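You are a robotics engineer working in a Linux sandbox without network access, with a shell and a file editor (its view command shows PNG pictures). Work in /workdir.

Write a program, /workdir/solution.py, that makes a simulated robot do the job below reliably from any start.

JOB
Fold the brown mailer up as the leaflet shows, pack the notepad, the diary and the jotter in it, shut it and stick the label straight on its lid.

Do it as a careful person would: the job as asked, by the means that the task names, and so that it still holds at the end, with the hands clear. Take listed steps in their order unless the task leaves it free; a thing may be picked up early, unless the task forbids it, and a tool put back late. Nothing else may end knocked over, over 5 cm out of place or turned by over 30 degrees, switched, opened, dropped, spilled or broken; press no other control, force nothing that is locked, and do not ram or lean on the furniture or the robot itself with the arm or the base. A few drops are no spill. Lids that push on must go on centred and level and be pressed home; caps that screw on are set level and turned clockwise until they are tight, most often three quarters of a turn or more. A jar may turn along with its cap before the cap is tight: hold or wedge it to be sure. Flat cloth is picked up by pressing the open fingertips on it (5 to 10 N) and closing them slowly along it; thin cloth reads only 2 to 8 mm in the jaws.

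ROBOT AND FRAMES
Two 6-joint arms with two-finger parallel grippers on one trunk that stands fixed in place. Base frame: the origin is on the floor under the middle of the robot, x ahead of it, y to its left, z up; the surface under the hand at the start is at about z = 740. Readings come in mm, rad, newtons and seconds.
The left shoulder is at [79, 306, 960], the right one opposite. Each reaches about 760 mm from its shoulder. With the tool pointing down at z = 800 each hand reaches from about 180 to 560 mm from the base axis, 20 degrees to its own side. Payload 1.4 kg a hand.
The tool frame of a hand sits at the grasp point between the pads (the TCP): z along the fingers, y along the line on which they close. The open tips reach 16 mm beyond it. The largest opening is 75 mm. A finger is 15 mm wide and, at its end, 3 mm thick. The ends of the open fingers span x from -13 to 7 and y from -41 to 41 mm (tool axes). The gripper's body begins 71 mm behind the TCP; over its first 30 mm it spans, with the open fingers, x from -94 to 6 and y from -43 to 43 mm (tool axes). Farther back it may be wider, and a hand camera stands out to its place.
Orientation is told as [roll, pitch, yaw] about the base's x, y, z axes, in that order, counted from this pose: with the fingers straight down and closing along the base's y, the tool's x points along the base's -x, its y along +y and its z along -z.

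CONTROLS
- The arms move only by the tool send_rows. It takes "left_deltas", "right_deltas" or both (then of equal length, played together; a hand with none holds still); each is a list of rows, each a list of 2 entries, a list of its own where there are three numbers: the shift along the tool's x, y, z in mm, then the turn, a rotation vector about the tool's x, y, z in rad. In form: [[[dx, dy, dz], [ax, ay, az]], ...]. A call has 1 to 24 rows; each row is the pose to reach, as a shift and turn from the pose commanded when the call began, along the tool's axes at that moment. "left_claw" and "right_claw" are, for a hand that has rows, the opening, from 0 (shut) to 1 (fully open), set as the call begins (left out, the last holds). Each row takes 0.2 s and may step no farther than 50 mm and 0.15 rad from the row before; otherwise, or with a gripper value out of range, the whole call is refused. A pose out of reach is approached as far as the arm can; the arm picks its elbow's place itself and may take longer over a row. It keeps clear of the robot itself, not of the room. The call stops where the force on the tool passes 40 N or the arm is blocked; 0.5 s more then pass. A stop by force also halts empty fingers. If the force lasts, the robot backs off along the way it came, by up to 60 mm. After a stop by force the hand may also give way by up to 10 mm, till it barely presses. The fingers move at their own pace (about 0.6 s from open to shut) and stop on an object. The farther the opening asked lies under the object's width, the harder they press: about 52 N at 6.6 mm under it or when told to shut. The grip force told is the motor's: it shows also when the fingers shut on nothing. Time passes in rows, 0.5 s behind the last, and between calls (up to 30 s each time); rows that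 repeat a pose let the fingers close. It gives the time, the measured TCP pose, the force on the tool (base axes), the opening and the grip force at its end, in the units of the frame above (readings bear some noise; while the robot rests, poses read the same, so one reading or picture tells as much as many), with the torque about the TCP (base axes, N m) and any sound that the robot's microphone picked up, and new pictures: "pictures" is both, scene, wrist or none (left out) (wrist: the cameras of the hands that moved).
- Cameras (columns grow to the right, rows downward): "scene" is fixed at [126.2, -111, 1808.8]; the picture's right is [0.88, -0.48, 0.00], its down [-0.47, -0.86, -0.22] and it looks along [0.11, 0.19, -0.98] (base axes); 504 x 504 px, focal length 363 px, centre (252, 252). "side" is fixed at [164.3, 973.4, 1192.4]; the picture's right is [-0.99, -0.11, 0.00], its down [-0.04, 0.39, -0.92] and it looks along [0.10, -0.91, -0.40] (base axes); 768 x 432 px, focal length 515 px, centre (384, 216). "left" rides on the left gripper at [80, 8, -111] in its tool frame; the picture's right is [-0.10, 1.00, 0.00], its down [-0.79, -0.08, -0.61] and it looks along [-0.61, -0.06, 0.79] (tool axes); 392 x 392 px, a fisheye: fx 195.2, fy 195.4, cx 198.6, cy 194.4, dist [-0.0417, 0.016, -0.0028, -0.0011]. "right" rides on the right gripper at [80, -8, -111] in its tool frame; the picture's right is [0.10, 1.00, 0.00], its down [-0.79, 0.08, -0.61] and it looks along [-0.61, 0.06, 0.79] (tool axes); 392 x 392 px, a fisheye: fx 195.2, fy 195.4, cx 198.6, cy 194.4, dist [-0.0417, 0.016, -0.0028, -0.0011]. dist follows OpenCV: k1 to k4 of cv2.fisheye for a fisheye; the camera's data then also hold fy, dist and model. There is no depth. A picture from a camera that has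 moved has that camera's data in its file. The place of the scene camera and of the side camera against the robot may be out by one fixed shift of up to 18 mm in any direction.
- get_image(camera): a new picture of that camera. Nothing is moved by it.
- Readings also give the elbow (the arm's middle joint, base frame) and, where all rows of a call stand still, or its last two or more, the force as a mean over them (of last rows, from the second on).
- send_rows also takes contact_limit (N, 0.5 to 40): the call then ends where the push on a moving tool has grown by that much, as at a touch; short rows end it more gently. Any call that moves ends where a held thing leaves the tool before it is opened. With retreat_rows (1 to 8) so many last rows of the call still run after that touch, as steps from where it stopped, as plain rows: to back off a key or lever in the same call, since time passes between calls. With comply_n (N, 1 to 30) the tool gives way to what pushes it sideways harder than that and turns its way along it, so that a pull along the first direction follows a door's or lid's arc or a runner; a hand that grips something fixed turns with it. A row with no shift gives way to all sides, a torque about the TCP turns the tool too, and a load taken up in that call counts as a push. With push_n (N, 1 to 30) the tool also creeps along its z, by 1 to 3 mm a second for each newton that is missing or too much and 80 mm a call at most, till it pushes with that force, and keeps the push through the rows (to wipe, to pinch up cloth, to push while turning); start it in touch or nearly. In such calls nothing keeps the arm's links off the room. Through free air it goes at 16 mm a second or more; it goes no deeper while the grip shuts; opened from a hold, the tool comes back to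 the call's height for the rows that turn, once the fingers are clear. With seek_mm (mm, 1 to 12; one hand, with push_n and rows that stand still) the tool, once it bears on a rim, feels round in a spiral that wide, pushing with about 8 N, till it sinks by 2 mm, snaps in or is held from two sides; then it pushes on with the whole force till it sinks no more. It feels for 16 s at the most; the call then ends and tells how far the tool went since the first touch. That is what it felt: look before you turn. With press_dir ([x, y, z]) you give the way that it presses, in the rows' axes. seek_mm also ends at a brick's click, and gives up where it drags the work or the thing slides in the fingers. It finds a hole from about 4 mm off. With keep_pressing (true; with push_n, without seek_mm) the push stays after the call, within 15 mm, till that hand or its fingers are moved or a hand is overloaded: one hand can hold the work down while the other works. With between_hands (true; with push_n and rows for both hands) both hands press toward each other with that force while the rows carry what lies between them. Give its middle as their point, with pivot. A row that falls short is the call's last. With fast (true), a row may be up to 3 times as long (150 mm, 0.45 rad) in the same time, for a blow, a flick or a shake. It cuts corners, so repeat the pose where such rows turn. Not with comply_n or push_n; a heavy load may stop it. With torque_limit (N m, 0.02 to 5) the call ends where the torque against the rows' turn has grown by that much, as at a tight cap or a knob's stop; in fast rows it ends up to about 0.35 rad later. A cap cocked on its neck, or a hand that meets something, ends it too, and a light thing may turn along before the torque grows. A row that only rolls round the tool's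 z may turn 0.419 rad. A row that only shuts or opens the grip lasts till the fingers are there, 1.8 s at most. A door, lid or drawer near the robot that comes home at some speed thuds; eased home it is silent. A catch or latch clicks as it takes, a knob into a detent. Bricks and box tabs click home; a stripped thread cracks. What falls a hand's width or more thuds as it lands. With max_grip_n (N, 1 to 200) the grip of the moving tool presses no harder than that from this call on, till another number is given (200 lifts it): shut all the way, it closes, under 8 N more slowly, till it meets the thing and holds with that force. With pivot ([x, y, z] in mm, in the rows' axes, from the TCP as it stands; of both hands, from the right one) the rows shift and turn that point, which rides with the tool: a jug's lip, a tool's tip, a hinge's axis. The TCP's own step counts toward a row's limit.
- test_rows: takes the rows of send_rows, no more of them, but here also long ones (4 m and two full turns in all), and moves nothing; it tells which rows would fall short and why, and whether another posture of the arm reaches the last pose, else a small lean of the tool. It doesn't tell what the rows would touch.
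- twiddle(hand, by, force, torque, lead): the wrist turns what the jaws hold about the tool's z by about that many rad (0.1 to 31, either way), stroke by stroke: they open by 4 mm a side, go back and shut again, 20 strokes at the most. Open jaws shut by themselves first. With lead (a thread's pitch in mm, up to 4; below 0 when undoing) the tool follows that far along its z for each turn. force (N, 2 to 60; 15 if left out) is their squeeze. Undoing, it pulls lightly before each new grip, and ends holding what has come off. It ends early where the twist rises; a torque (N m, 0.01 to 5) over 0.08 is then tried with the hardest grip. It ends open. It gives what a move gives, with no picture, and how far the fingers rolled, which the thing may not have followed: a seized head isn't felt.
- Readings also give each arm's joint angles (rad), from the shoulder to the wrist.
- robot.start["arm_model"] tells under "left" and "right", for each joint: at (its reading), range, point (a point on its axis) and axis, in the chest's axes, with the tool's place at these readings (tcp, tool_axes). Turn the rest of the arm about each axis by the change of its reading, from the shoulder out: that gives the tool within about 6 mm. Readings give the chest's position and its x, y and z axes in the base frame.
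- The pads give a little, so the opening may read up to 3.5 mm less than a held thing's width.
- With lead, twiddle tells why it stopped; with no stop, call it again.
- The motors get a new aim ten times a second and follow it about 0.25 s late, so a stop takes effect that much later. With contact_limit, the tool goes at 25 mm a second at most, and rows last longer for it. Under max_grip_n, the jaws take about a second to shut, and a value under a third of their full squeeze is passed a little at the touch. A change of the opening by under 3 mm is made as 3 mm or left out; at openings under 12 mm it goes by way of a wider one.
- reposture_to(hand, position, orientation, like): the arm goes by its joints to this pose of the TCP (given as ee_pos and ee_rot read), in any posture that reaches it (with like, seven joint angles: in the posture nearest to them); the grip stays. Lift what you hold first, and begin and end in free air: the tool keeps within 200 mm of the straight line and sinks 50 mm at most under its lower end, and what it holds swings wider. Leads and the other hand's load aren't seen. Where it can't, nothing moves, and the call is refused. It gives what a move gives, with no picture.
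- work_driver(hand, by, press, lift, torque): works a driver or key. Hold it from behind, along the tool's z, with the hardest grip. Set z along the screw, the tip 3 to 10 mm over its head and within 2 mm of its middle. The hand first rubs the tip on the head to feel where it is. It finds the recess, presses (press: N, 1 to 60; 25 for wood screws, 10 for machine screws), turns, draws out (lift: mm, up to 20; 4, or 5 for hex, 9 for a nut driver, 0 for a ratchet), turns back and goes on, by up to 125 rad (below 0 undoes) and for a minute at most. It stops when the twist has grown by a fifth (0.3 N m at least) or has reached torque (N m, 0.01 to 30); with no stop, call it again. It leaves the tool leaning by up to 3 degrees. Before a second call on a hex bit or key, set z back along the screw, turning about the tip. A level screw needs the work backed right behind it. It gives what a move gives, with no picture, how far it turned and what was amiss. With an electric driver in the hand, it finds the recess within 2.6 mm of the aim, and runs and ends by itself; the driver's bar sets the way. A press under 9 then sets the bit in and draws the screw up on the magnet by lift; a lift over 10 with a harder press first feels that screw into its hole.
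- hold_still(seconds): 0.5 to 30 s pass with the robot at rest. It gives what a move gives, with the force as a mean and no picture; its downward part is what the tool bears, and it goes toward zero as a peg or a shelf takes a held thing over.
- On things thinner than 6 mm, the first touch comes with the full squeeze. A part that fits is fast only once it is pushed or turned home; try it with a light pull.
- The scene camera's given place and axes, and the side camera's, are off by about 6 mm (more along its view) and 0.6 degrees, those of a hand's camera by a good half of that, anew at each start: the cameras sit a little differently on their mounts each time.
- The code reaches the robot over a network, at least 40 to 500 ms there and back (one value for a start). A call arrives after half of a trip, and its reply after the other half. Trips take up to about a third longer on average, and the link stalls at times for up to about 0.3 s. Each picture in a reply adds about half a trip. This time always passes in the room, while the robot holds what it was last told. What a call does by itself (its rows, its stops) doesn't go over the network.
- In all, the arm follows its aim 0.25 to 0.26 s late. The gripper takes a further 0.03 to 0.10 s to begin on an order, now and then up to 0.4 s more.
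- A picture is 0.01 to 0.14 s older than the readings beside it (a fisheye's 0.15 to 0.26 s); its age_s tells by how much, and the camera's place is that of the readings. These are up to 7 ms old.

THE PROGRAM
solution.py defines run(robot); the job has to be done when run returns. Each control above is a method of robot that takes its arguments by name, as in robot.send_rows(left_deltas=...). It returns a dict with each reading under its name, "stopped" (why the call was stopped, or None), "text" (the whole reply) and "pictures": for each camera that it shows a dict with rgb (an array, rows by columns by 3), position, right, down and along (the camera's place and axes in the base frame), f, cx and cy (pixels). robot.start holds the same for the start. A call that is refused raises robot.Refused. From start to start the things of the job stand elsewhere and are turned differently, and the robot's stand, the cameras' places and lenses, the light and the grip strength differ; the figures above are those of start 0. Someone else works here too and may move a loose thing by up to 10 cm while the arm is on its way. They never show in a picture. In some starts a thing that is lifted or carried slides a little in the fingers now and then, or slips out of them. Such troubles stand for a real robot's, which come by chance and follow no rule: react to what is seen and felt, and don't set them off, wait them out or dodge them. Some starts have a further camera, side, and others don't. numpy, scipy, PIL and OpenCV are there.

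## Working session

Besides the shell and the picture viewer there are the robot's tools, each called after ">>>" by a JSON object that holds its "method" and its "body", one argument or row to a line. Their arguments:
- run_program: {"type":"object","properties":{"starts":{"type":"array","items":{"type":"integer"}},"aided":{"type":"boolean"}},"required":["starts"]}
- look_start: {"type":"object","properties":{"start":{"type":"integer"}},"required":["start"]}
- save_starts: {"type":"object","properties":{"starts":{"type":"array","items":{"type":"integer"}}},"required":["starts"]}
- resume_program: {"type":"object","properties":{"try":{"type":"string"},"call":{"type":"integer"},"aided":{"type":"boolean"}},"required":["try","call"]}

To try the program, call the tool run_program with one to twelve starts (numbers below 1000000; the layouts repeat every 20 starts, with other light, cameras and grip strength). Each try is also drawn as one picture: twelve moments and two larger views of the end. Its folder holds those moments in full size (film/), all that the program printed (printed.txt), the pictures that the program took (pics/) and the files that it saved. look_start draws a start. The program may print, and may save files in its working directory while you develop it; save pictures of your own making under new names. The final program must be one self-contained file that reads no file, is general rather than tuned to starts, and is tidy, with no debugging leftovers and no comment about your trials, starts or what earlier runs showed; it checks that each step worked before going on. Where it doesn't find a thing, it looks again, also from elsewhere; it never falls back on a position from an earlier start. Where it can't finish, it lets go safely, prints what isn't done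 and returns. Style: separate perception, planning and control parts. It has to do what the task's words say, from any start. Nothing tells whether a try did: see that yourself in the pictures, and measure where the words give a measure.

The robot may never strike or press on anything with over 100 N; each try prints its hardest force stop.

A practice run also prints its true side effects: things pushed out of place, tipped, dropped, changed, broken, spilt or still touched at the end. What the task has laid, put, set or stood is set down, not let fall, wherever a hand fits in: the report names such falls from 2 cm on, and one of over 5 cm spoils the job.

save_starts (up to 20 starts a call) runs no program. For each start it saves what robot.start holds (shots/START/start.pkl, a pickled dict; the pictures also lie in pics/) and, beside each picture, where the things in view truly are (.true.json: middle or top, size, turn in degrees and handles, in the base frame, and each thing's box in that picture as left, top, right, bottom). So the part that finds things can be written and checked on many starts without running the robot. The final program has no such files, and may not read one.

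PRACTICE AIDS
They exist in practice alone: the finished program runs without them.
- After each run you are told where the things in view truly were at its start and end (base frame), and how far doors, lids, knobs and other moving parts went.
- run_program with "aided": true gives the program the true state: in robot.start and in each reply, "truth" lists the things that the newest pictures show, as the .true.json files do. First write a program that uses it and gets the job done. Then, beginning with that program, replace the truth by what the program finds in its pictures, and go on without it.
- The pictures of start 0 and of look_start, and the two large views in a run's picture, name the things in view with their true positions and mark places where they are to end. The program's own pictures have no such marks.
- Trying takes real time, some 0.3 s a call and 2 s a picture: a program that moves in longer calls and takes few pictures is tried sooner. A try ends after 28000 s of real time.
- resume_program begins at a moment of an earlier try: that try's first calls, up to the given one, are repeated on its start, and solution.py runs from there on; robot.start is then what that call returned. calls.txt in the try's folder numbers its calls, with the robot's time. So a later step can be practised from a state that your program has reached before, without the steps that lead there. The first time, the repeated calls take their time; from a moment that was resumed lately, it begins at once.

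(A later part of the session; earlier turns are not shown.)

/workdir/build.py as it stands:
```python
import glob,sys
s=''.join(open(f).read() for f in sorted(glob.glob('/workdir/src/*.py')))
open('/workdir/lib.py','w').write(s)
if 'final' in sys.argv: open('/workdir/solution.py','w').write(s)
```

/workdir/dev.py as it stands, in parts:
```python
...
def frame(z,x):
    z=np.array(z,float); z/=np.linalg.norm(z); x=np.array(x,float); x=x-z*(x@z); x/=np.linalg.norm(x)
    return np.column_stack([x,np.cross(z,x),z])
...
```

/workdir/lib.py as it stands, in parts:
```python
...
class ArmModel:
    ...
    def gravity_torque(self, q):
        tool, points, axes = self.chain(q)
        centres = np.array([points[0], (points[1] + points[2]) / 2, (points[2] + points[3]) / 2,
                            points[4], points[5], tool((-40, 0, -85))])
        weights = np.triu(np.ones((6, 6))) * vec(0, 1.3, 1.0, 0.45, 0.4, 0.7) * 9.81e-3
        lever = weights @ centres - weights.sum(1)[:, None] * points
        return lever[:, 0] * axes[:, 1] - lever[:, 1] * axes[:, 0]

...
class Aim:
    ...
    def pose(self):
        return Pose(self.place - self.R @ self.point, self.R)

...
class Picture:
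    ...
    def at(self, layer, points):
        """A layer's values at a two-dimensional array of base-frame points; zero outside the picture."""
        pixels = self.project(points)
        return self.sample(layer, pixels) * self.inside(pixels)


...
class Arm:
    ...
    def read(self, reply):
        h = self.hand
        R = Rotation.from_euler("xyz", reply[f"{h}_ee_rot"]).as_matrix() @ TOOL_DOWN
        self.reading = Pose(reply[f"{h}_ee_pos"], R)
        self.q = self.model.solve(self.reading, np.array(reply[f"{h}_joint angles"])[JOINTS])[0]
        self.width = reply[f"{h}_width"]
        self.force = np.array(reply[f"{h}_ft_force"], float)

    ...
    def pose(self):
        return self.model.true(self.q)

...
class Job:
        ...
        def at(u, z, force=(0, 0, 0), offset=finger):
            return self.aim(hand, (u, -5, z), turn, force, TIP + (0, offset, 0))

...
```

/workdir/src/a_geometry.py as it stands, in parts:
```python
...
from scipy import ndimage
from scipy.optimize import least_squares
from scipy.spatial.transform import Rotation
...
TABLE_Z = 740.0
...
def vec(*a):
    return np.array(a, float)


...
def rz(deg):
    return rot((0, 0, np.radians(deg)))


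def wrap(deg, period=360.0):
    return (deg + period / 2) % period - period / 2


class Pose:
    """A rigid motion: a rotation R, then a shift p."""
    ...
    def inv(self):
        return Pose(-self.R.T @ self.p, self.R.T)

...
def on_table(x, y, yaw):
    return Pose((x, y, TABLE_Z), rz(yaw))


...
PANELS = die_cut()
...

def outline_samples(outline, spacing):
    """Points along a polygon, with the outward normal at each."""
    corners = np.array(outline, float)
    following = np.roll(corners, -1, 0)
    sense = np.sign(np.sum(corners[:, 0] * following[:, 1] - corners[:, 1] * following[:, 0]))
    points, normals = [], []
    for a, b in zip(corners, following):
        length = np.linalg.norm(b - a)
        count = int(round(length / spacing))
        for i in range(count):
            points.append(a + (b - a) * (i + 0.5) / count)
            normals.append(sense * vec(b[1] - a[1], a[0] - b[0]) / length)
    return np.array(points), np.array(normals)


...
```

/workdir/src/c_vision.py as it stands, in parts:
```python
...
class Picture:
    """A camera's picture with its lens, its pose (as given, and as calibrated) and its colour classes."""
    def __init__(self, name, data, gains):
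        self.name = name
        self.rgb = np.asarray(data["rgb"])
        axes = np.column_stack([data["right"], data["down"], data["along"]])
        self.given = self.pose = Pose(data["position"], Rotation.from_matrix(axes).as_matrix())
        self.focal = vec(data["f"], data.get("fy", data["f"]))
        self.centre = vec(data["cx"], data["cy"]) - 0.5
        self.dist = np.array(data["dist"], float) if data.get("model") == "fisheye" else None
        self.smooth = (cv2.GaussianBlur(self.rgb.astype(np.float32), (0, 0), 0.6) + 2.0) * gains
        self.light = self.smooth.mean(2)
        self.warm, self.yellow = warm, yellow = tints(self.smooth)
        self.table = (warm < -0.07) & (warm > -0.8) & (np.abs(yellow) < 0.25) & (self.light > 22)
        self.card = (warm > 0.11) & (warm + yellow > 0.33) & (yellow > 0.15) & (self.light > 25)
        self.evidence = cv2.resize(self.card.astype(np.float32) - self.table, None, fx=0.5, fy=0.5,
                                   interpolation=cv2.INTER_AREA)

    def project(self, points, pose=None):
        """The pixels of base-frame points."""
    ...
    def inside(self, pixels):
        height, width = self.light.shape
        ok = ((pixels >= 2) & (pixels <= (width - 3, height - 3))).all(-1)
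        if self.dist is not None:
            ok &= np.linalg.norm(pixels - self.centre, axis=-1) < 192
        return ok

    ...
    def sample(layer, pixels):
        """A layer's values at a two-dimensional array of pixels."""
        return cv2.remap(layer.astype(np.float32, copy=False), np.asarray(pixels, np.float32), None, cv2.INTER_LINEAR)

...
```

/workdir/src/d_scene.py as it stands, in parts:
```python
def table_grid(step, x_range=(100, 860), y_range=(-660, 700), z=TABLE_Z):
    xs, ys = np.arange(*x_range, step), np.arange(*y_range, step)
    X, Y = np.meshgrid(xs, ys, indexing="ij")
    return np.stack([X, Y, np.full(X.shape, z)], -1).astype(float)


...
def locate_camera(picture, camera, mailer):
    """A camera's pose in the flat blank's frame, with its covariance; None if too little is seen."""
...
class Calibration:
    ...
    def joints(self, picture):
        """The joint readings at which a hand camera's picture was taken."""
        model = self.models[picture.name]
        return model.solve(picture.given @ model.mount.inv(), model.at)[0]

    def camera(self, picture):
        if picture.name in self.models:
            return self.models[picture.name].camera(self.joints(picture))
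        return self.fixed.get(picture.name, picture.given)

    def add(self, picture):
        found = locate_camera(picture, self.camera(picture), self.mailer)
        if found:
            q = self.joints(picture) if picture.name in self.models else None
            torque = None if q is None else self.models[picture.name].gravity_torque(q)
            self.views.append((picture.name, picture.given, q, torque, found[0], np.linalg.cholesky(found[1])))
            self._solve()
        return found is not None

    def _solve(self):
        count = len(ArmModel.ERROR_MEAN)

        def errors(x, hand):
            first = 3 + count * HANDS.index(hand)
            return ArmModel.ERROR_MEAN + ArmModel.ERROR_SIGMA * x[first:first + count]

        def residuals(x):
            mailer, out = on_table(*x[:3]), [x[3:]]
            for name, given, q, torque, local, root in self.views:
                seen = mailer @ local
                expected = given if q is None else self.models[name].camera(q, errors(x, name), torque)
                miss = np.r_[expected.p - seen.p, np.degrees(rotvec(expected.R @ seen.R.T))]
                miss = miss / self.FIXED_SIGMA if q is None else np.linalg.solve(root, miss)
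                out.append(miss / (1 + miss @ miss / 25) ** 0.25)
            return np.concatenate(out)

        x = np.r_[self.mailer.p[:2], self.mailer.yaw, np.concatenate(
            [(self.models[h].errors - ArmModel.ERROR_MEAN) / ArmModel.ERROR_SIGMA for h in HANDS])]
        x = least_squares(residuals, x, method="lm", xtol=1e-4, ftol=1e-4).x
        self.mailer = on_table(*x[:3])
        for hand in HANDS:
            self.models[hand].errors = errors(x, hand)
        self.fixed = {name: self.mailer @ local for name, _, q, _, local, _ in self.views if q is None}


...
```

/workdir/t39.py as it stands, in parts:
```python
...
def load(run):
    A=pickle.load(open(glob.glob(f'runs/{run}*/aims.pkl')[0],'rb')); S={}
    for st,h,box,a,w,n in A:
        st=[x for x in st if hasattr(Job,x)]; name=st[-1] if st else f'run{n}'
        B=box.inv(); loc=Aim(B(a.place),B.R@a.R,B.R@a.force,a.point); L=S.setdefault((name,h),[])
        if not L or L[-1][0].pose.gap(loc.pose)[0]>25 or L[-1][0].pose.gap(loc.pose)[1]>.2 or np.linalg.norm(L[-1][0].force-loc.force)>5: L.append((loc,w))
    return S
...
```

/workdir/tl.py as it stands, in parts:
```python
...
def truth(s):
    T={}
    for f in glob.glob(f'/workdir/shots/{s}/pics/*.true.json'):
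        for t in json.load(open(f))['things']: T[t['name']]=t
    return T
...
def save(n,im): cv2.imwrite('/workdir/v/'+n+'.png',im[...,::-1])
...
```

```bash
cd /workdir
python3 - <<'E'
s=open('src/d_scene.py').read()
a=s.index('    def add(self, picture):'); b=s.index('    def _solve(self):')
s=s[:a]+'''    def add(self, pictures):
        for picture in pictures:
            found = locate_camera(picture, self.camera(picture), self.mailer)
            if found:
                q = self.joints(picture) if picture.name in self.models else None
                torque = None if q is None else self.models[picture.name].gravity_torque(q)
                self.views.append((picture.name, picture.given, q, torque, found[0], np.linalg.cholesky(found[1])))
        if self.views:
            self._solve()

'''+s[b:]
s+='''

# ---- Books, label and free table ---------------------------------------------

BOOKS = ("notepad", "diary", "jotter")
BOOK = vec(90, 56, 16)
LABEL = vec(90, 62)
FEEDER = vec(118, 120, 75)
FEEDER_OFFSET = 39.0                # from the label's middle to the feeder's, along the label


def cover(picture, book):
    """Where a picture has the colour of this book's cover."""
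    warm, yellow = picture.warm, picture.yellow
    return (picture.light > 20) & {"notepad": (warm < -0.25) & (yellow < -0.22) & (warm + 2 * yellow < -1.0),
                                   "diary": (warm > 0.1) & (yellow < -0.25),
                                   "jotter": (warm < -0.35) & (yellow > 0.27)}[book]


def level_grid(pose, half, step):
    """Points of a pose's xy plane, within half = (x, y) of its origin."""
    xs, ys = (np.arange(-h, h + step / 2, step) for h in half)
    return pose(np.stack([*np.meshgrid(xs, ys, indexing="ij"), np.zeros((len(xs), len(ys)))], -1))


def find_book(pictures, book):
    """The pose of a book's top face, x along it; None unless all of it is seen."""
    step = 2.0
    grid = table_grid(step, (120, 780), (-150, 720), TABLE_Z + BOOK[2])
    votes = sum(p.at(2.0 * cover(p, book) - (p.table & ~cover(p, book)), grid) * nearness(p, grid) for p in pictures)
    mask = cv2.morphologyEx((votes > 0.05).astype(np.uint8), cv2.MORPH_CLOSE, np.ones((7, 7), np.uint8))
    mask = cv2.morphologyEx(mask, cv2.MORPH_OPEN, np.ones((3, 3), np.uint8))
    contours = cv2.findContours(mask, cv2.RETR_EXTERNAL, cv2.CHAIN_APPROX_NONE)[0]
    if not contours:
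        return None
    (j, i), sides, angle = cv2.minAreaRect(max(contours, key=cv2.contourArea))
    if np.abs(np.sort(sides)[::-1] * step + step - BOOK[:2]).max() > 14:
        return None
    return Pose(grid[0, 0] + (i * step, j * step, 0), rz(90 * (sides[0] > sides[1]) - angle))


def nearness(picture, grid):
    """A weight that grows with how finely a picture resolves the points of a level grid."""
    ray = grid - picture.pose.p
    return (picture.focal[0] ** 2 * np.abs(ray[..., 2]) / np.linalg.norm(ray, axis=-1) ** 3).clip(0, 1)


def paleness(picture):
    """From -1 for black to 1 for white paper, and 0 for coloured things."""
    usual = np.median(picture.light[picture.table]) if picture.table.any() else 100.0
    grey = np.hypot(picture.warm, picture.yellow) < np.where(picture.light > usual, 0.17, 0.45)
    return np.clip((picture.light / usual - 1.1) * 2.2, -1, 1) * (grey & ~picture.table)


def find_label(pictures):
    """The label's pose on its black feeder, x pointing away from the overhanging end; None if not seen."""
    step, half = 3.0, 40
    grid = table_grid(step, (60, 820), (-720, 20), TABLE_Z + FEEDER[2])
    weights = [nearness(p, grid) * p.inside(p.project(grid)) for p in pictures]
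    evidence = sum(w * p.at(paleness(p), grid) for p, w in zip(pictures, weights)) / (sum(weights) + 0.02)
    cells = np.stack(np.meshgrid(*[np.arange(-half, half + 1) * step] * 2, indexing="ij"), -1)
    best = (0.0, None)
    for yaw in np.arange(-60, 60.1, 3.0):
        local = cells @ rz(yaw)[:2, :2]
        paper = (np.abs(local) < LABEL / 2).all(-1)
        black = (np.abs(local - (FEEDER_OFFSET, 0)) < FEEDER[:2] / 2).all(-1) & ~paper
        light, dark = (cv2.matchTemplate(evidence.astype(np.float32), (m / m.sum()).astype(np.float32), cv2.TM_CCORR)
                       for m in (paper, black))
        score = np.sqrt(light.clip(0) * (-dark).clip(0))
        i, j = np.unravel_index(score.argmax(), score.shape)
        if score[i, j] > best[0]:
            best = (score[i, j], Pose(grid[i + half, j + half], rz(yaw)))
    return best[1] if best[0] > 0.2 else None


def fit_rectangle(pictures, layers, pose, size):
    """Move a rectangle in its plane until the layers drop most sharply at its rim; also gives that drop."""
    corners = size[:2] / 2 * np.array([(1, 1), (-1, 1), (-1, -1), (1, -1)])
    points, normals = outline_samples(corners, 2.0)

    def placed(x):
        return pose @ Pose((x[0], x[1], 0), rz(x[2]))

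    def drop(x, band):
        rings = points + band * vec(-1, -0.5, 0.5, 1)[:, None, None] * normals
        rings = placed(x)(np.dstack([rings, np.zeros(rings.shape[:2])]))
        return np.mean([vec(0.5, 0.5, -0.5, -0.5) @ p.at(layer, rings).mean(1) for p, layer in zip(pictures, layers)])

    x = np.zeros(3)
    for band in (8.0, 4.0, 2.0):
        simplex = x + np.vstack([np.zeros(3), np.eye(3) * band / 2])
        x = minimize(lambda y: -drop(y, band), x, method="Nelder-Mead",
                     options={"initial_simplex": simplex, "xatol": 0.05, "fatol": 1e-4}).x
    return placed(x), drop(x, 4.0)


class FreeTable:
    """How far each place is from the table's edge and from anything but the blank and the books."""

    STEP = 4.0

    def __init__(self, pictures, outlines):
        grid = table_grid(self.STEP)
        self.origin = grid[0, 0, :2]
        free = (sum(p.at(p.table, grid) * (nearness(p, grid) > 0.02) for p in pictures) > 0.9).astype(np.uint8)
        for outline in outlines:
            cv2.fillPoly(free, [self._cells(outline)[:, ::-1].astype(np.int32)], 1)
        free = cv2.morphologyEx(np.pad(free, 4), cv2.MORPH_CLOSE, np.ones((7, 7), np.uint8))
        self.distance = self.STEP * (ndimage.distance_transform_edt(free) - ndimage.distance_transform_edt(1 - free))[4:-4, 4:-4]

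    def _cells(self, points):
        return np.round((points[..., :2] - self.origin) / self.STEP).astype(int)

    def room(self, points):
        cells = np.clip(self._cells(points), 0, np.array(self.distance.shape) - 1)
        return self.distance[cells[..., 0], cells[..., 1]]
'''
open('src/d_scene.py','w').write(s)
s=open('src/a_geometry.py').read()
s=s.replace("import least_squares","import least_squares, minimize")
s=s.replace('''def outline_samples(''','''def rectangle(size):
    return np.asarray(size[:2]) / 2 * np.array([(1, 1), (-1, 1), (-1, -1), (1, -1)])


def laid(pose, points):
    """Points of a pose's xy plane in the base frame."""
    return np.asarray(points, float) @ pose.R[:, :2].T + pose.p


def outline_samples(''')
open('src/a_geometry.py','w').write(s)
s=open('src/d_scene.py').read()
s=s.replace('''    corners = size[:2] / 2 * np.array([(1, 1), (-1, 1), (-1, -1), (1, -1)])
    points, normals = outline_samples(corners, 2.0)''','''    points, normals = outline_samples(rectangle(size), 2.0)''').replace('''        rings = points + band * vec(-1, -0.5, 0.5, 1)[:, None, None] * normals
        rings = placed(x)(np.dstack([rings, np.zeros(rings.shape[:2])]))
''','''        rings = laid(placed(x), points + band * vec(-1, -0.5, 0.5, 1)[:, None, None] * normals)
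''')
a=s.index('def level_grid'); b=s.index('def find_book'); s=s[:a]+s[b:]
open('src/d_scene.py','w').write(s)
E
python3 build.py
cat > t41.py <<'E'
from harness import *
import tl,re
np.set_printoptions(precision=0,suppress=True,linewidth=200)
ims=[]; OUT={}
for d in sorted(glob.glob('runs/104_*'),key=lambda d:int(d.split('start')[1])):
    s=int(d.split('start')[1]); n,job=pickle.load(open(d+'/ck_survey.pkl','rb')); T=tl.truth(s); P=[]
    for f in sorted(glob.glob(d+'/pics/p*.pkl')):
        k,c=re.search(r'p(\d+)_(\w+)\.pkl',f).groups()
        if c=='side' or int(k)>30: continue
        p=Picture(c,pickle.load(open(f,'rb'))['pic'],job.rig.gains[c]); p.pose=job.calibration.camera(p); P.append(p)
    t=time.time(); o=f'{s:2d} '; B={}
    for b in BOOKS:
        B[b]=find_book([p for p in P if p.name!='right'],b); tr=job.offset@on_table(*T[b]['centre'][:2],T[b]['yaw'])
        o+='  NONE ' if B[b] is None else f' {(tr.inv()@B[b]).p[:2]} {wrap(B[b].yaw-tr.yaw,180):.0f}'
    R=[p for p in P if p.name!='left']; l=find_label(R); tr=job.offset@on_table(*T['label']['centre'][:2],T['label']['yaw']+90)
    if l:
        o+=f' | label {(tr.inv()@l).p[:2]} {l.yaw-tr.yaw:.0f}'; p=[p for p in P if p.name=='right'][0]; l2,q=fit_rectangle([p],[paleness(p)],l,LABEL); o+=f' -> {(tr.inv()@l2).p[:2]} {l2.yaw-tr.yaw:.1f} q{q:.2f}'
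    F=FreeTable(P,[laid(job.box,p[3]) for p in PANELS.values()]+[laid(b,rectangle(BOOK+10)) for b in B.values() if b])
    print(o,f'{time.time()-t:.1f}s'); OUT[s]=(job.box,B,l,F,job.offset)
    g=table_grid(4); p=[p for p in P if p.name=='scene'][-1]; im=p.sample(p.rgb,p.project(g)).clip(0,255).astype(np.uint8); im[F.distance<=0]//=2; im[np.abs(F.distance)<5]=(255,0,0); ims.append(im[::-1,::-1])
tl.save('a',np.vstack([np.hstack(ims[i:i+4]) for i in range(0,12,4)])); pickle.dump(OUT,open('surveys.pkl','wb'))
E
python3 t41.py
```

```text
 0  [3. 1.] -0 [-1.  3.] 0 [-1.  1.] -0 | label [1. 0.] 1 -> [ 1. -0.] -0.5 q1.34 2.0s
 1  [1. 0.] 0 [-4.  2.] 1 [-2.  3.] 3 | label [ 2. -0.] 3 -> [-2.  0.] 0.1 q1.65 2.0s
 2  [ 2. -1.] -1 [-1.  5.] -0  NONE  | label [ 0. -1.] 3 -> [-1. -1.] -0.1 q1.01 2.0s
 3  [2. 0.] 0 [1. 3.] -1  NONE  | label [2. 2.] -2 -> [ 2. -0.] 0.3 q1.25 2.0s
 5  [ 2. -1.] -0 [-2.  4.] 0 [-0.  1.] -0 | label [2. 1.] -0 -> [0. 0.] -0.6 q1.40 1.9s
 6  [3. 2.] -1 [ 1. -0.] -0 [-1.  0.] 0 | label [-2. -0.] 2 -> [-0. -1.] 0.2 q1.39 2.0s
 8  [ 3. -0.] -2 [-3.  4.] -0  NONE  | label [-0.  1.] 3 -> [-3. -4.] -3.5 q0.23 1.9s
10  [ 1. -1.] -0 [1. 4.] -1  NONE  | label [1. 1.] 1 -> [ 1. -1.] -0.5 q1.34 2.0s
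12  [3. 2.] 2 [-2.  2.] -1  NONE  | label [ 3. -0.] 3 -> [ 1. -0.] -0.2 q1.45 1.9s
14  [3. 0.] 0 [-1.  4.] 1 [-1. -0.] -0 | label [2. 1.] 1 -> [ 0. -1.] 0.6 q1.41 1.9s
17  [ 1. -1.] -0 [-3.  3.] 1 [0. 1.] -0 | label [-0. -0.] 1 -> [-0. -1.] 0.6 q1.43 1.8s
18  [ 3. -0.] 0 [2. 1.] 0  NONE  | label [-1.  1.] 2 -> [17. 21.] -30.5 q0.03 2.1s
```

View /workdir/v/a.png

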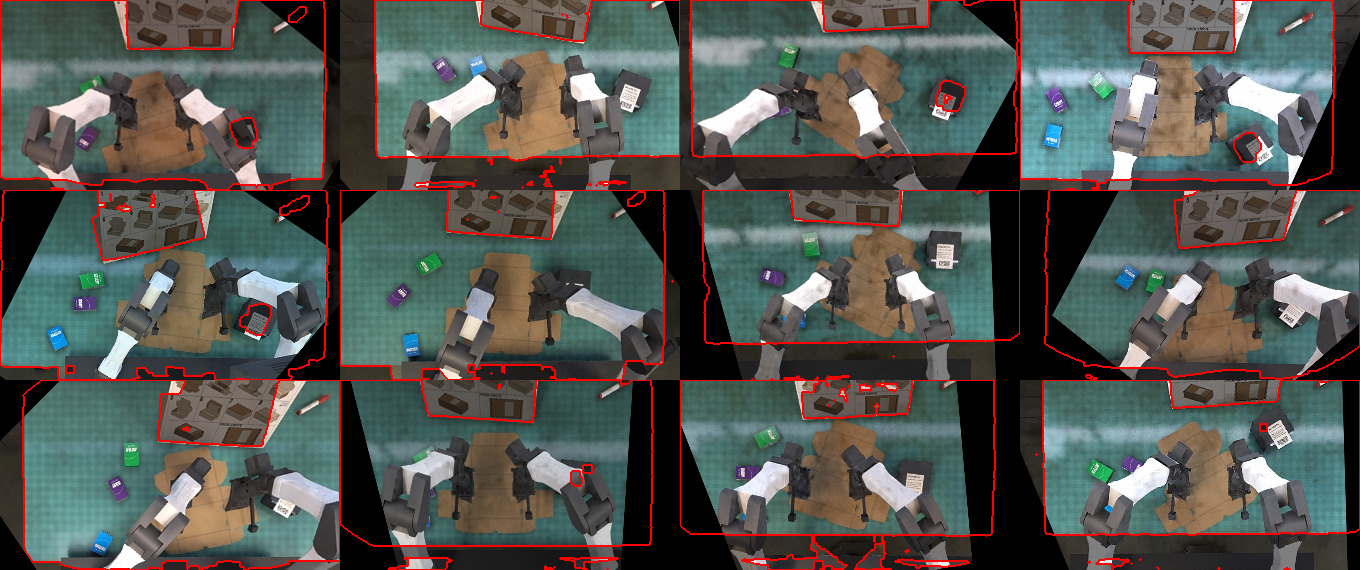

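```bash
cd /workdir; python3 - <<'E'
s=open('src/c_vision.py').read()
s=s.replace("self.table = (warm < -0.07) & (warm > -0.8) & (np.abs(yellow) < 0.25) & (self.light > 22)",
"""teal = warm < np.interp(self.light, (70, 140), (-0.25, -0.07))
        self.table = teal & (warm > -0.8) & (yellow > -0.2) & (yellow < 0.16) & (self.light > 22)""")
open('src/c_vision.py','w').write(s)
s=open('src/d_scene.py').read()
s=s.replace('"jotter": (warm < -0.35) & (yellow > 0.27)','"jotter": (warm < -0.15) & (yellow > 0.16)')
open('src/d_scene.py','w').write(s)
E
python3 build.py; python3 t41.py; python3 t38.py 103 scene,left,right | cut -c1-60 | tail -8
```

```text
 0  [3. 3.] -0 [-0.  4.] 1  NONE  | label [1. 0.] 1 -> [ 1. -0.] -0.4 q1.39 2.1s
 1  [0. 0.] -2 [-4.  2.] -1 [-3.  3.] 1 | label [ 2. -0.] 3 -> [-2.  0.] 0.0 q1.66 2.0s
 2  [ 2. -3.] 1 [-0.  5.] -0  NONE  | label [ 0. -1.] 3 -> [-1. -1.] -0.1 q1.10 2.0s
 3  [2. 1.] 0 [1. 4.] -1  NONE  | label [2. 2.] 1 -> [ 2. -0.] 0.2 q1.30 2.1s
 5  [ 2. -1.] -0 [-2.  4.] -2  NONE  | label [2. 1.] -0 -> [0. 0.] -0.6 q1.43 2.2s
 6  [3. 2.] -0 [ 1. -0.] -0 [-1.  1.] 1 | label [-2. -0.] 2 -> [-1. -1.] -0.1 q1.42 2.1s
 8  [ 3. -1.] -2 [-3.  3.] 0  NONE  | label [-0.  1.] 0 -> [-1. -6.] -7.0 q0.24 2.1s
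10  [ 1. -1.] -0 [1. 3.] -1  NONE  | label [1. 1.] 1 -> [ 1. -1.] -0.6 q1.40 2.1s
12  [3. 2.] 2 [-2.  2.] -1  NONE  | label [ 3. -0.] 3 -> [ 1. -0.] -0.3 q1.48 2.1s
14  [3. 0.] 0 [-1.  4.] 1 [-1.  1.] -0 | label [2. 1.] 1 -> [-0. -0.] 0.5 q1.47 2.2s
17  [ 1. -1.] -0 [-3.  3.] 1  NONE  | label [-0. -0.] 1 -> [-0. -1.] 0.6 q1.48 1.9s
18  [ 4. -0.] 0 [2. 1.] 2  NONE  | label [-1.  1.] -1 -> [17. 21.] -30.2 q0.02 2.0s
143 0.2s q0.42 prior [ 0.  -0.1] err [-1.   0.8 -0.6] 0.1 Lw
150 0.3s q0.48 prior [ 0.1 -0. ] err [-0.8  0.8 -0.6] 0.0 Lw
157 0.3s q0.46 prior [0.  0.1] err [-0.2  0.5 -0.7] 0.1 Lw=1
168 0.3s q0.46 prior [-0.4 -7.3] err [-1.8  1.1 -0.7] 0.0 Lw
180 0.2s q0.40 prior [0.  0.4] err [-2.1 -0.6 -0.5] 0.2 Lw=1
191 0.2s q0.33 prior [ 4.4 -2. ] err [-2.7  0.8 -0.6] 0.3 Lw
205 0.3s q0.34 prior [2.4 0.1] err [ 0.  -2.1 -0.7] 0.1 Lw=1
227 0.4s q0.32 prior [-10.9  -2.8] err [-1.5 -1.5 -1.6] 0.1 
```

```bash
cd /workdir; cat > t42.py <<'E'
from harness import *
import tl,re
ims=[]
def load(s):
    d=f'runs/104_start{s}'; n,job=pickle.load(open(d+'/ck_survey.pkl','rb')); P=[]
    for f in sorted(glob.glob(d+'/pics/p*.pkl')):
        k,c=re.search(r'p(\d+)_(\w+)\.pkl',f).groups()
        if c=='side' or int(k)>30: continue
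        p=Picture(c,pickle.load(open(f,'rb'))['pic'],job.rig.gains[c]); p.pose=job.calibration.camera(p); P.append(p)
    return job,P
if __name__=='__main__':
  for s in (2,3,10,18):
    job,P=load(s); grid=table_grid(2,(120,780),(-150,720),756); book='jotter'
    votes = sum(p.at(2.0 * cover(p, book) - (p.table & ~cover(p, book)), grid) * nearness(p, grid) for p in P if p.name!='right')
    im=np.dstack([np.clip(128+votes*60,0,255)]*3).astype(np.uint8)[::-1,::-1]; p=[p for p in P if p.name=='left'][0]; a=p.rgb.copy(); b=a.copy(); b[cover(p,book)]=(255,0,0)
    ims.append(np.vstack([cv2.resize(im,(392,297)),a,b]))
  tl.save('a',np.hstack(ims))
E
python3 t42.py
```

```text
(no output)
```

View /workdir/v/a.png

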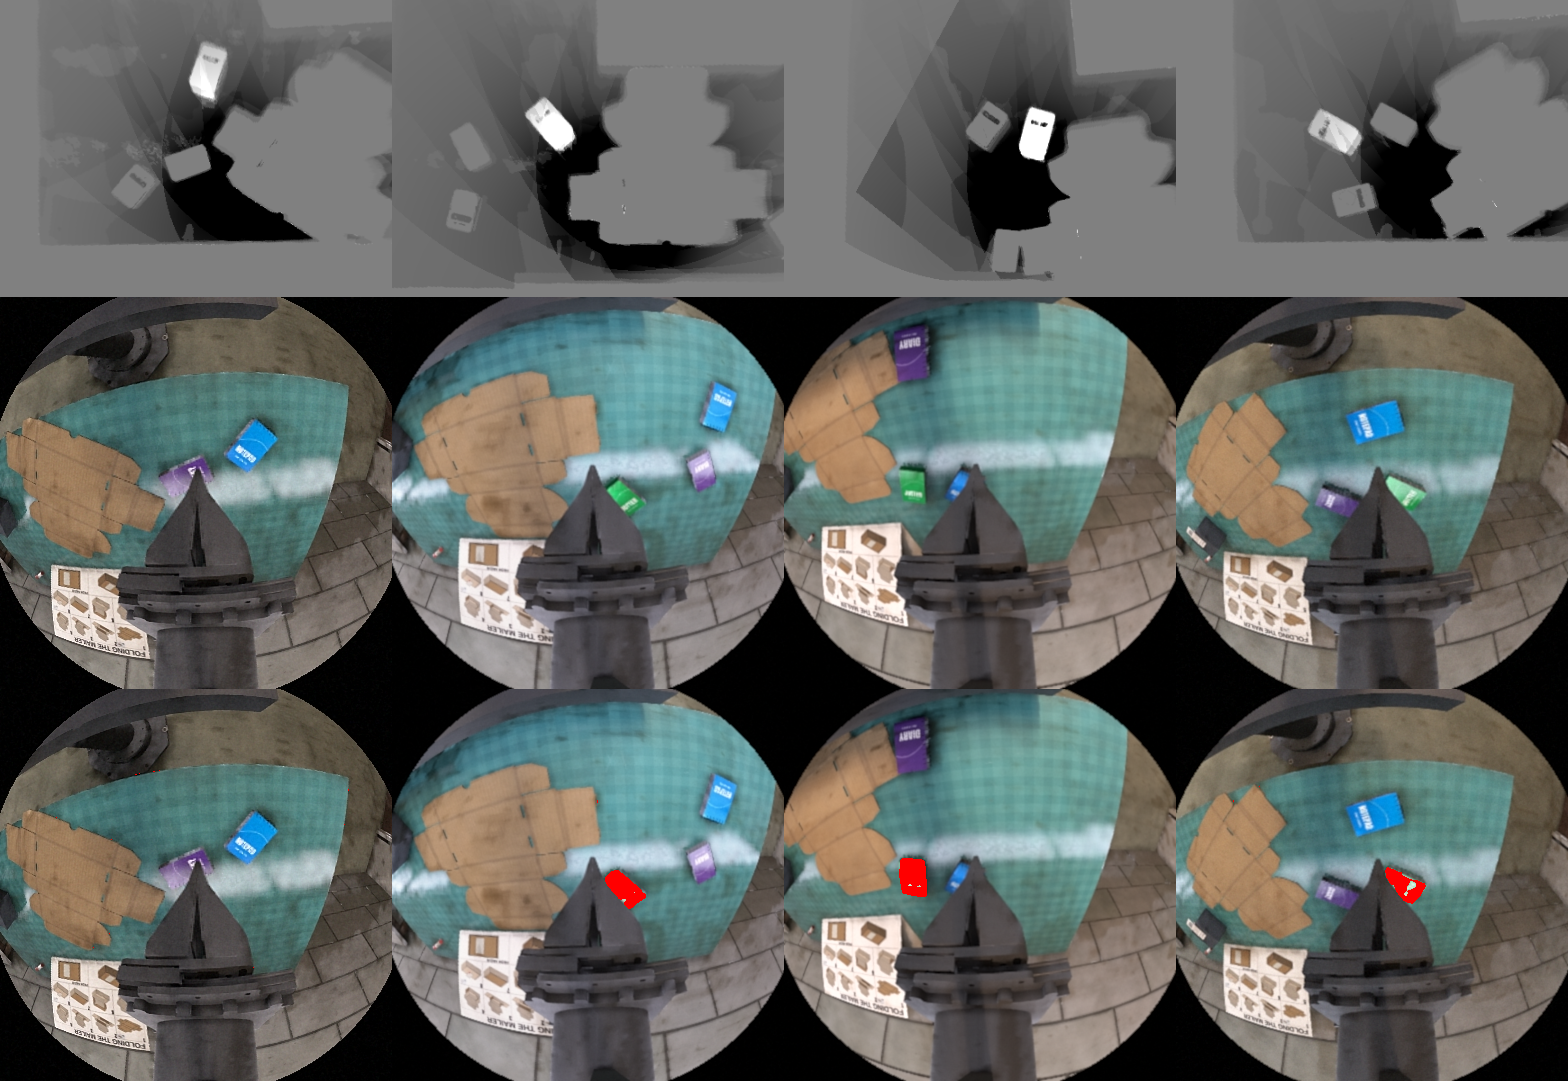

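```bash
cd /workdir; python3 - <<'E'
s=open('src/c_vision.py').read()
s=s.replace("np.interp(self.light, (70, 140), (-0.25, -0.07))","np.interp(self.light, (50, 100), (-0.17, -0.07))").replace("(yellow < 0.16)","(yellow < 0.2)")
open('src/c_vision.py','w').write(s)
s=open('src/d_scene.py').read()
s=s.replace('''    votes = sum(p.at(2.0 * cover(p, book) - (p.table & ~cover(p, book)), grid) * nearness(p, grid) for p in pictures)
    mask = cv2.morphologyEx((votes > 0.05).astype(np.uint8), cv2.MORPH_CLOSE, np.ones((7, 7), np.uint8))''','''    votes = sum(p.at(np.where(cover(p, book), 1.0, -1.0 * (p.table | p.card)), grid) * steepness(p, grid) ** 6
                for p in pictures)
    usual = cv2.blur(votes.clip(0), (21, 21)).max()
    mask = cv2.morphologyEx((votes > max(0.3 * usual, 1e-3)).astype(np.uint8), cv2.MORPH_CLOSE, np.ones((7, 7), np.uint8))''')
s=s.replace('''def nearness(picture, grid):
    """A weight that grows with how finely a picture resolves the points of a level grid."""
    ray = grid - picture.pose.p
    return (picture.focal[0] ** 2 * np.abs(ray[..., 2]) / np.linalg.norm(ray, axis=-1) ** 3).clip(0, 1)''','''def steepness(picture, grid):
    """1 where a camera looks straight down on a point, 0 where it sees it from the side."""
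    ray = picture.pose.p - grid
    return ray[..., 2].clip(0) / np.linalg.norm(ray, axis=-1)''')
s=s.replace("nearness(p, grid) * p.inside(p.project(grid))","steepness(p, grid) ** 4 * p.inside(p.project(grid))").replace("(nearness(p, grid) > 0.02)","(steepness(p, grid) > 0.3)").replace("BOOK[:2]).max() > 14","BOOK[:2]).max() > 16")
open('src/d_scene.py','w').write(s)
E
python3 build.py; python3 t41.py; python3 t38.py 103 scene,left,right | cut -c1-60 | tail -5
```

```text
 0  [3. 2.] -0 [-1.  3.] -0 [-0.  1.] 2 | label [1. 0.] 1 -> [ 1. -0.] -0.5 q1.36 2.0s
 1   NONE  [-4.  2.] 2 [-3.  3.] 1 | label [4. 1.] 3 -> [-2.  0.] 0.1 q1.65 1.9s
 2  [ 2. -2.] -1 [-0.  5.] -0 [-4. -3.] 0 | label [-1.  2.] 3 -> [-1. -1.] -0.1 q1.04 1.9s
 3  [2. 0.] 0 [1. 4.] 0 [-8.  1.] 3 | label [2. 2.] 1 -> [ 2. -0.] 0.3 q1.27 1.9s
 5  [ 3. -1.] -1 [-1.  3.] -2 [-1. -1.] -0 | label [2. 1.] -0 -> [0. 0.] -0.7 q1.42 1.7s
 6  [3. 1.] -0 [2. 1.] 2 [-1.  1.] -0 | label [-2. -0.] 2 -> [-1. -1.] 0.0 q1.41 1.8s
 8  [ 3. -0.] -2 [-3.  3.] 0 [-20.   1.] 2 | label [-0.  1.] 0 -> [-1. -6.] -7.6 q0.25 1.9s
10  [ 2. -1.] -1 [1. 3.] -0 [-5.  0.] 0 | label [1. 1.] 1 -> [ 1. -1.] -0.6 q1.36 1.9s
12  [3. 2.] 0 [-2.  3.] -1 [-3.  0.] -1 | label [-1.  1.] 3 -> [ 1. -0.] -0.3 q1.46 2.1s
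14  [3. 0.] 1 [-2.  4.] -1 [-2. -2.] -0 | label [2. 1.] 1 -> [-0. -0.] 0.5 q1.44 2.0s
17  [ 1. -1.] -0 [-4.  2.] 1 [-1. -2.] 1 | label [-0. -0.] 1 -> [-0. -1.] 0.7 q1.45 2.0s
18  [ 3. -0.] 0 [2. 3.] 0 [-3. -1.] 1 | label [-1.  1.] 2 -> [17. 21.] -30.5 q0.03 2.1s
168 0.3s q0.51 prior [-0.4 -7.3] err [-0.9  1.2 -0.7] -0.0 L
180 0.3s q0.53 prior [0.  0.4] err [-1.  -1.3 -0.5] 0.3 Lw=1
191 0.3s q0.41 prior [ 4.4 -2. ] err [-2.7  1.4 -0.6] 0.4 Lw
205 0.4s q0.46 prior [2.4 0.1] err [-1.  -1.7 -0.7] 0.1 Lw=1
227 0.4s q0.47 prior [-10.9  -2.8] err [-1.5 -1.6 -1.6] 0.1 
```

```bash
cd /workdir; python3 - <<'E'
import tl
T=tl.truth(15); print(T['brown mailer inside']); print(T['label']); print(T['diary'])
E
for r in 099 100 101; do ls runs/${r}_start15 | tr '\n' ' '; echo; done; cat t32.py | head -40
```

```text
{'name': 'brown mailer inside', 'top': [326.0, -10.0, 743.0], 'size': [172.0, 91.0], 'yaw': -82.0}
{'name': 'label', 'centre': [506.0, -268.0, 815.0], 'size': [62.0, 90.0, 0.0], 'yaw': -88.0, 'tilt': 0, 'foot_top_z': [814.0, 816.0], 'box': [5, 204, 31, 230]}
{'name': 'diary', 'centre': [472.0, 390.0, 748.0], 'size': [90.0, 56.0, 16.0], 'yaw': 6.0, 'tilt': 0, 'foot_top_z': [740.0, 756.0], 'box': [250, 131, 282, 179]}
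calls.txt ck ck_label.pkl ck_over.pkl film film.png log.txt pics printed.txt solution.py 
calls.txt ck ck_free.pkl film film.png log.txt pics printed.txt solution.py 
calls.txt ck ck_packed.pkl film film.png log.txt pics printed.txt solution.py 
from t31 import *
def axes(sw,tilt,flip): return ry(-tilt)@rx(sw)@hand_axes(90*flip,0,0)
SW=(-45,-30,-15,0,15,30,45)
def row(frame,x,fe):
    out=[]
    for tilt in (30,40,50):
        row=''
        for flip in (1,-1):
            for sw in SW:
                r=test(frame((x,0,0)),frame.R@axes(sw,tilt,flip))
                row+='.' if r is None else 'j' if r[0]<5 else 'p' if r[1]<8 else 'f' if fe and feed(r[2],frame)<1 else 'O'
            row+=' '
        out.append(row)
    return '| '.join(out)
for s in sorted(range(20),key=lambda s:truth(s)['label']['centre'][0]):
    l=truth(s)['label']; lab=Pose(l['centre'],rz(l['yaw']+90))
    print('%2d'%s,l['centre'][:2],'%4d'%(l['yaw']+90),row(lab,-33,1))
for bx in ((350,0,0),(400,0,0),(450,0,0),(400,80,0),(400,160,0),(380,0,30),(380,80,30),(380,80,60)):
    print('%22s'%str(bx),row(Pose((bx[0],bx[1]-20,805),rz(bx[2])),-30,0))
```

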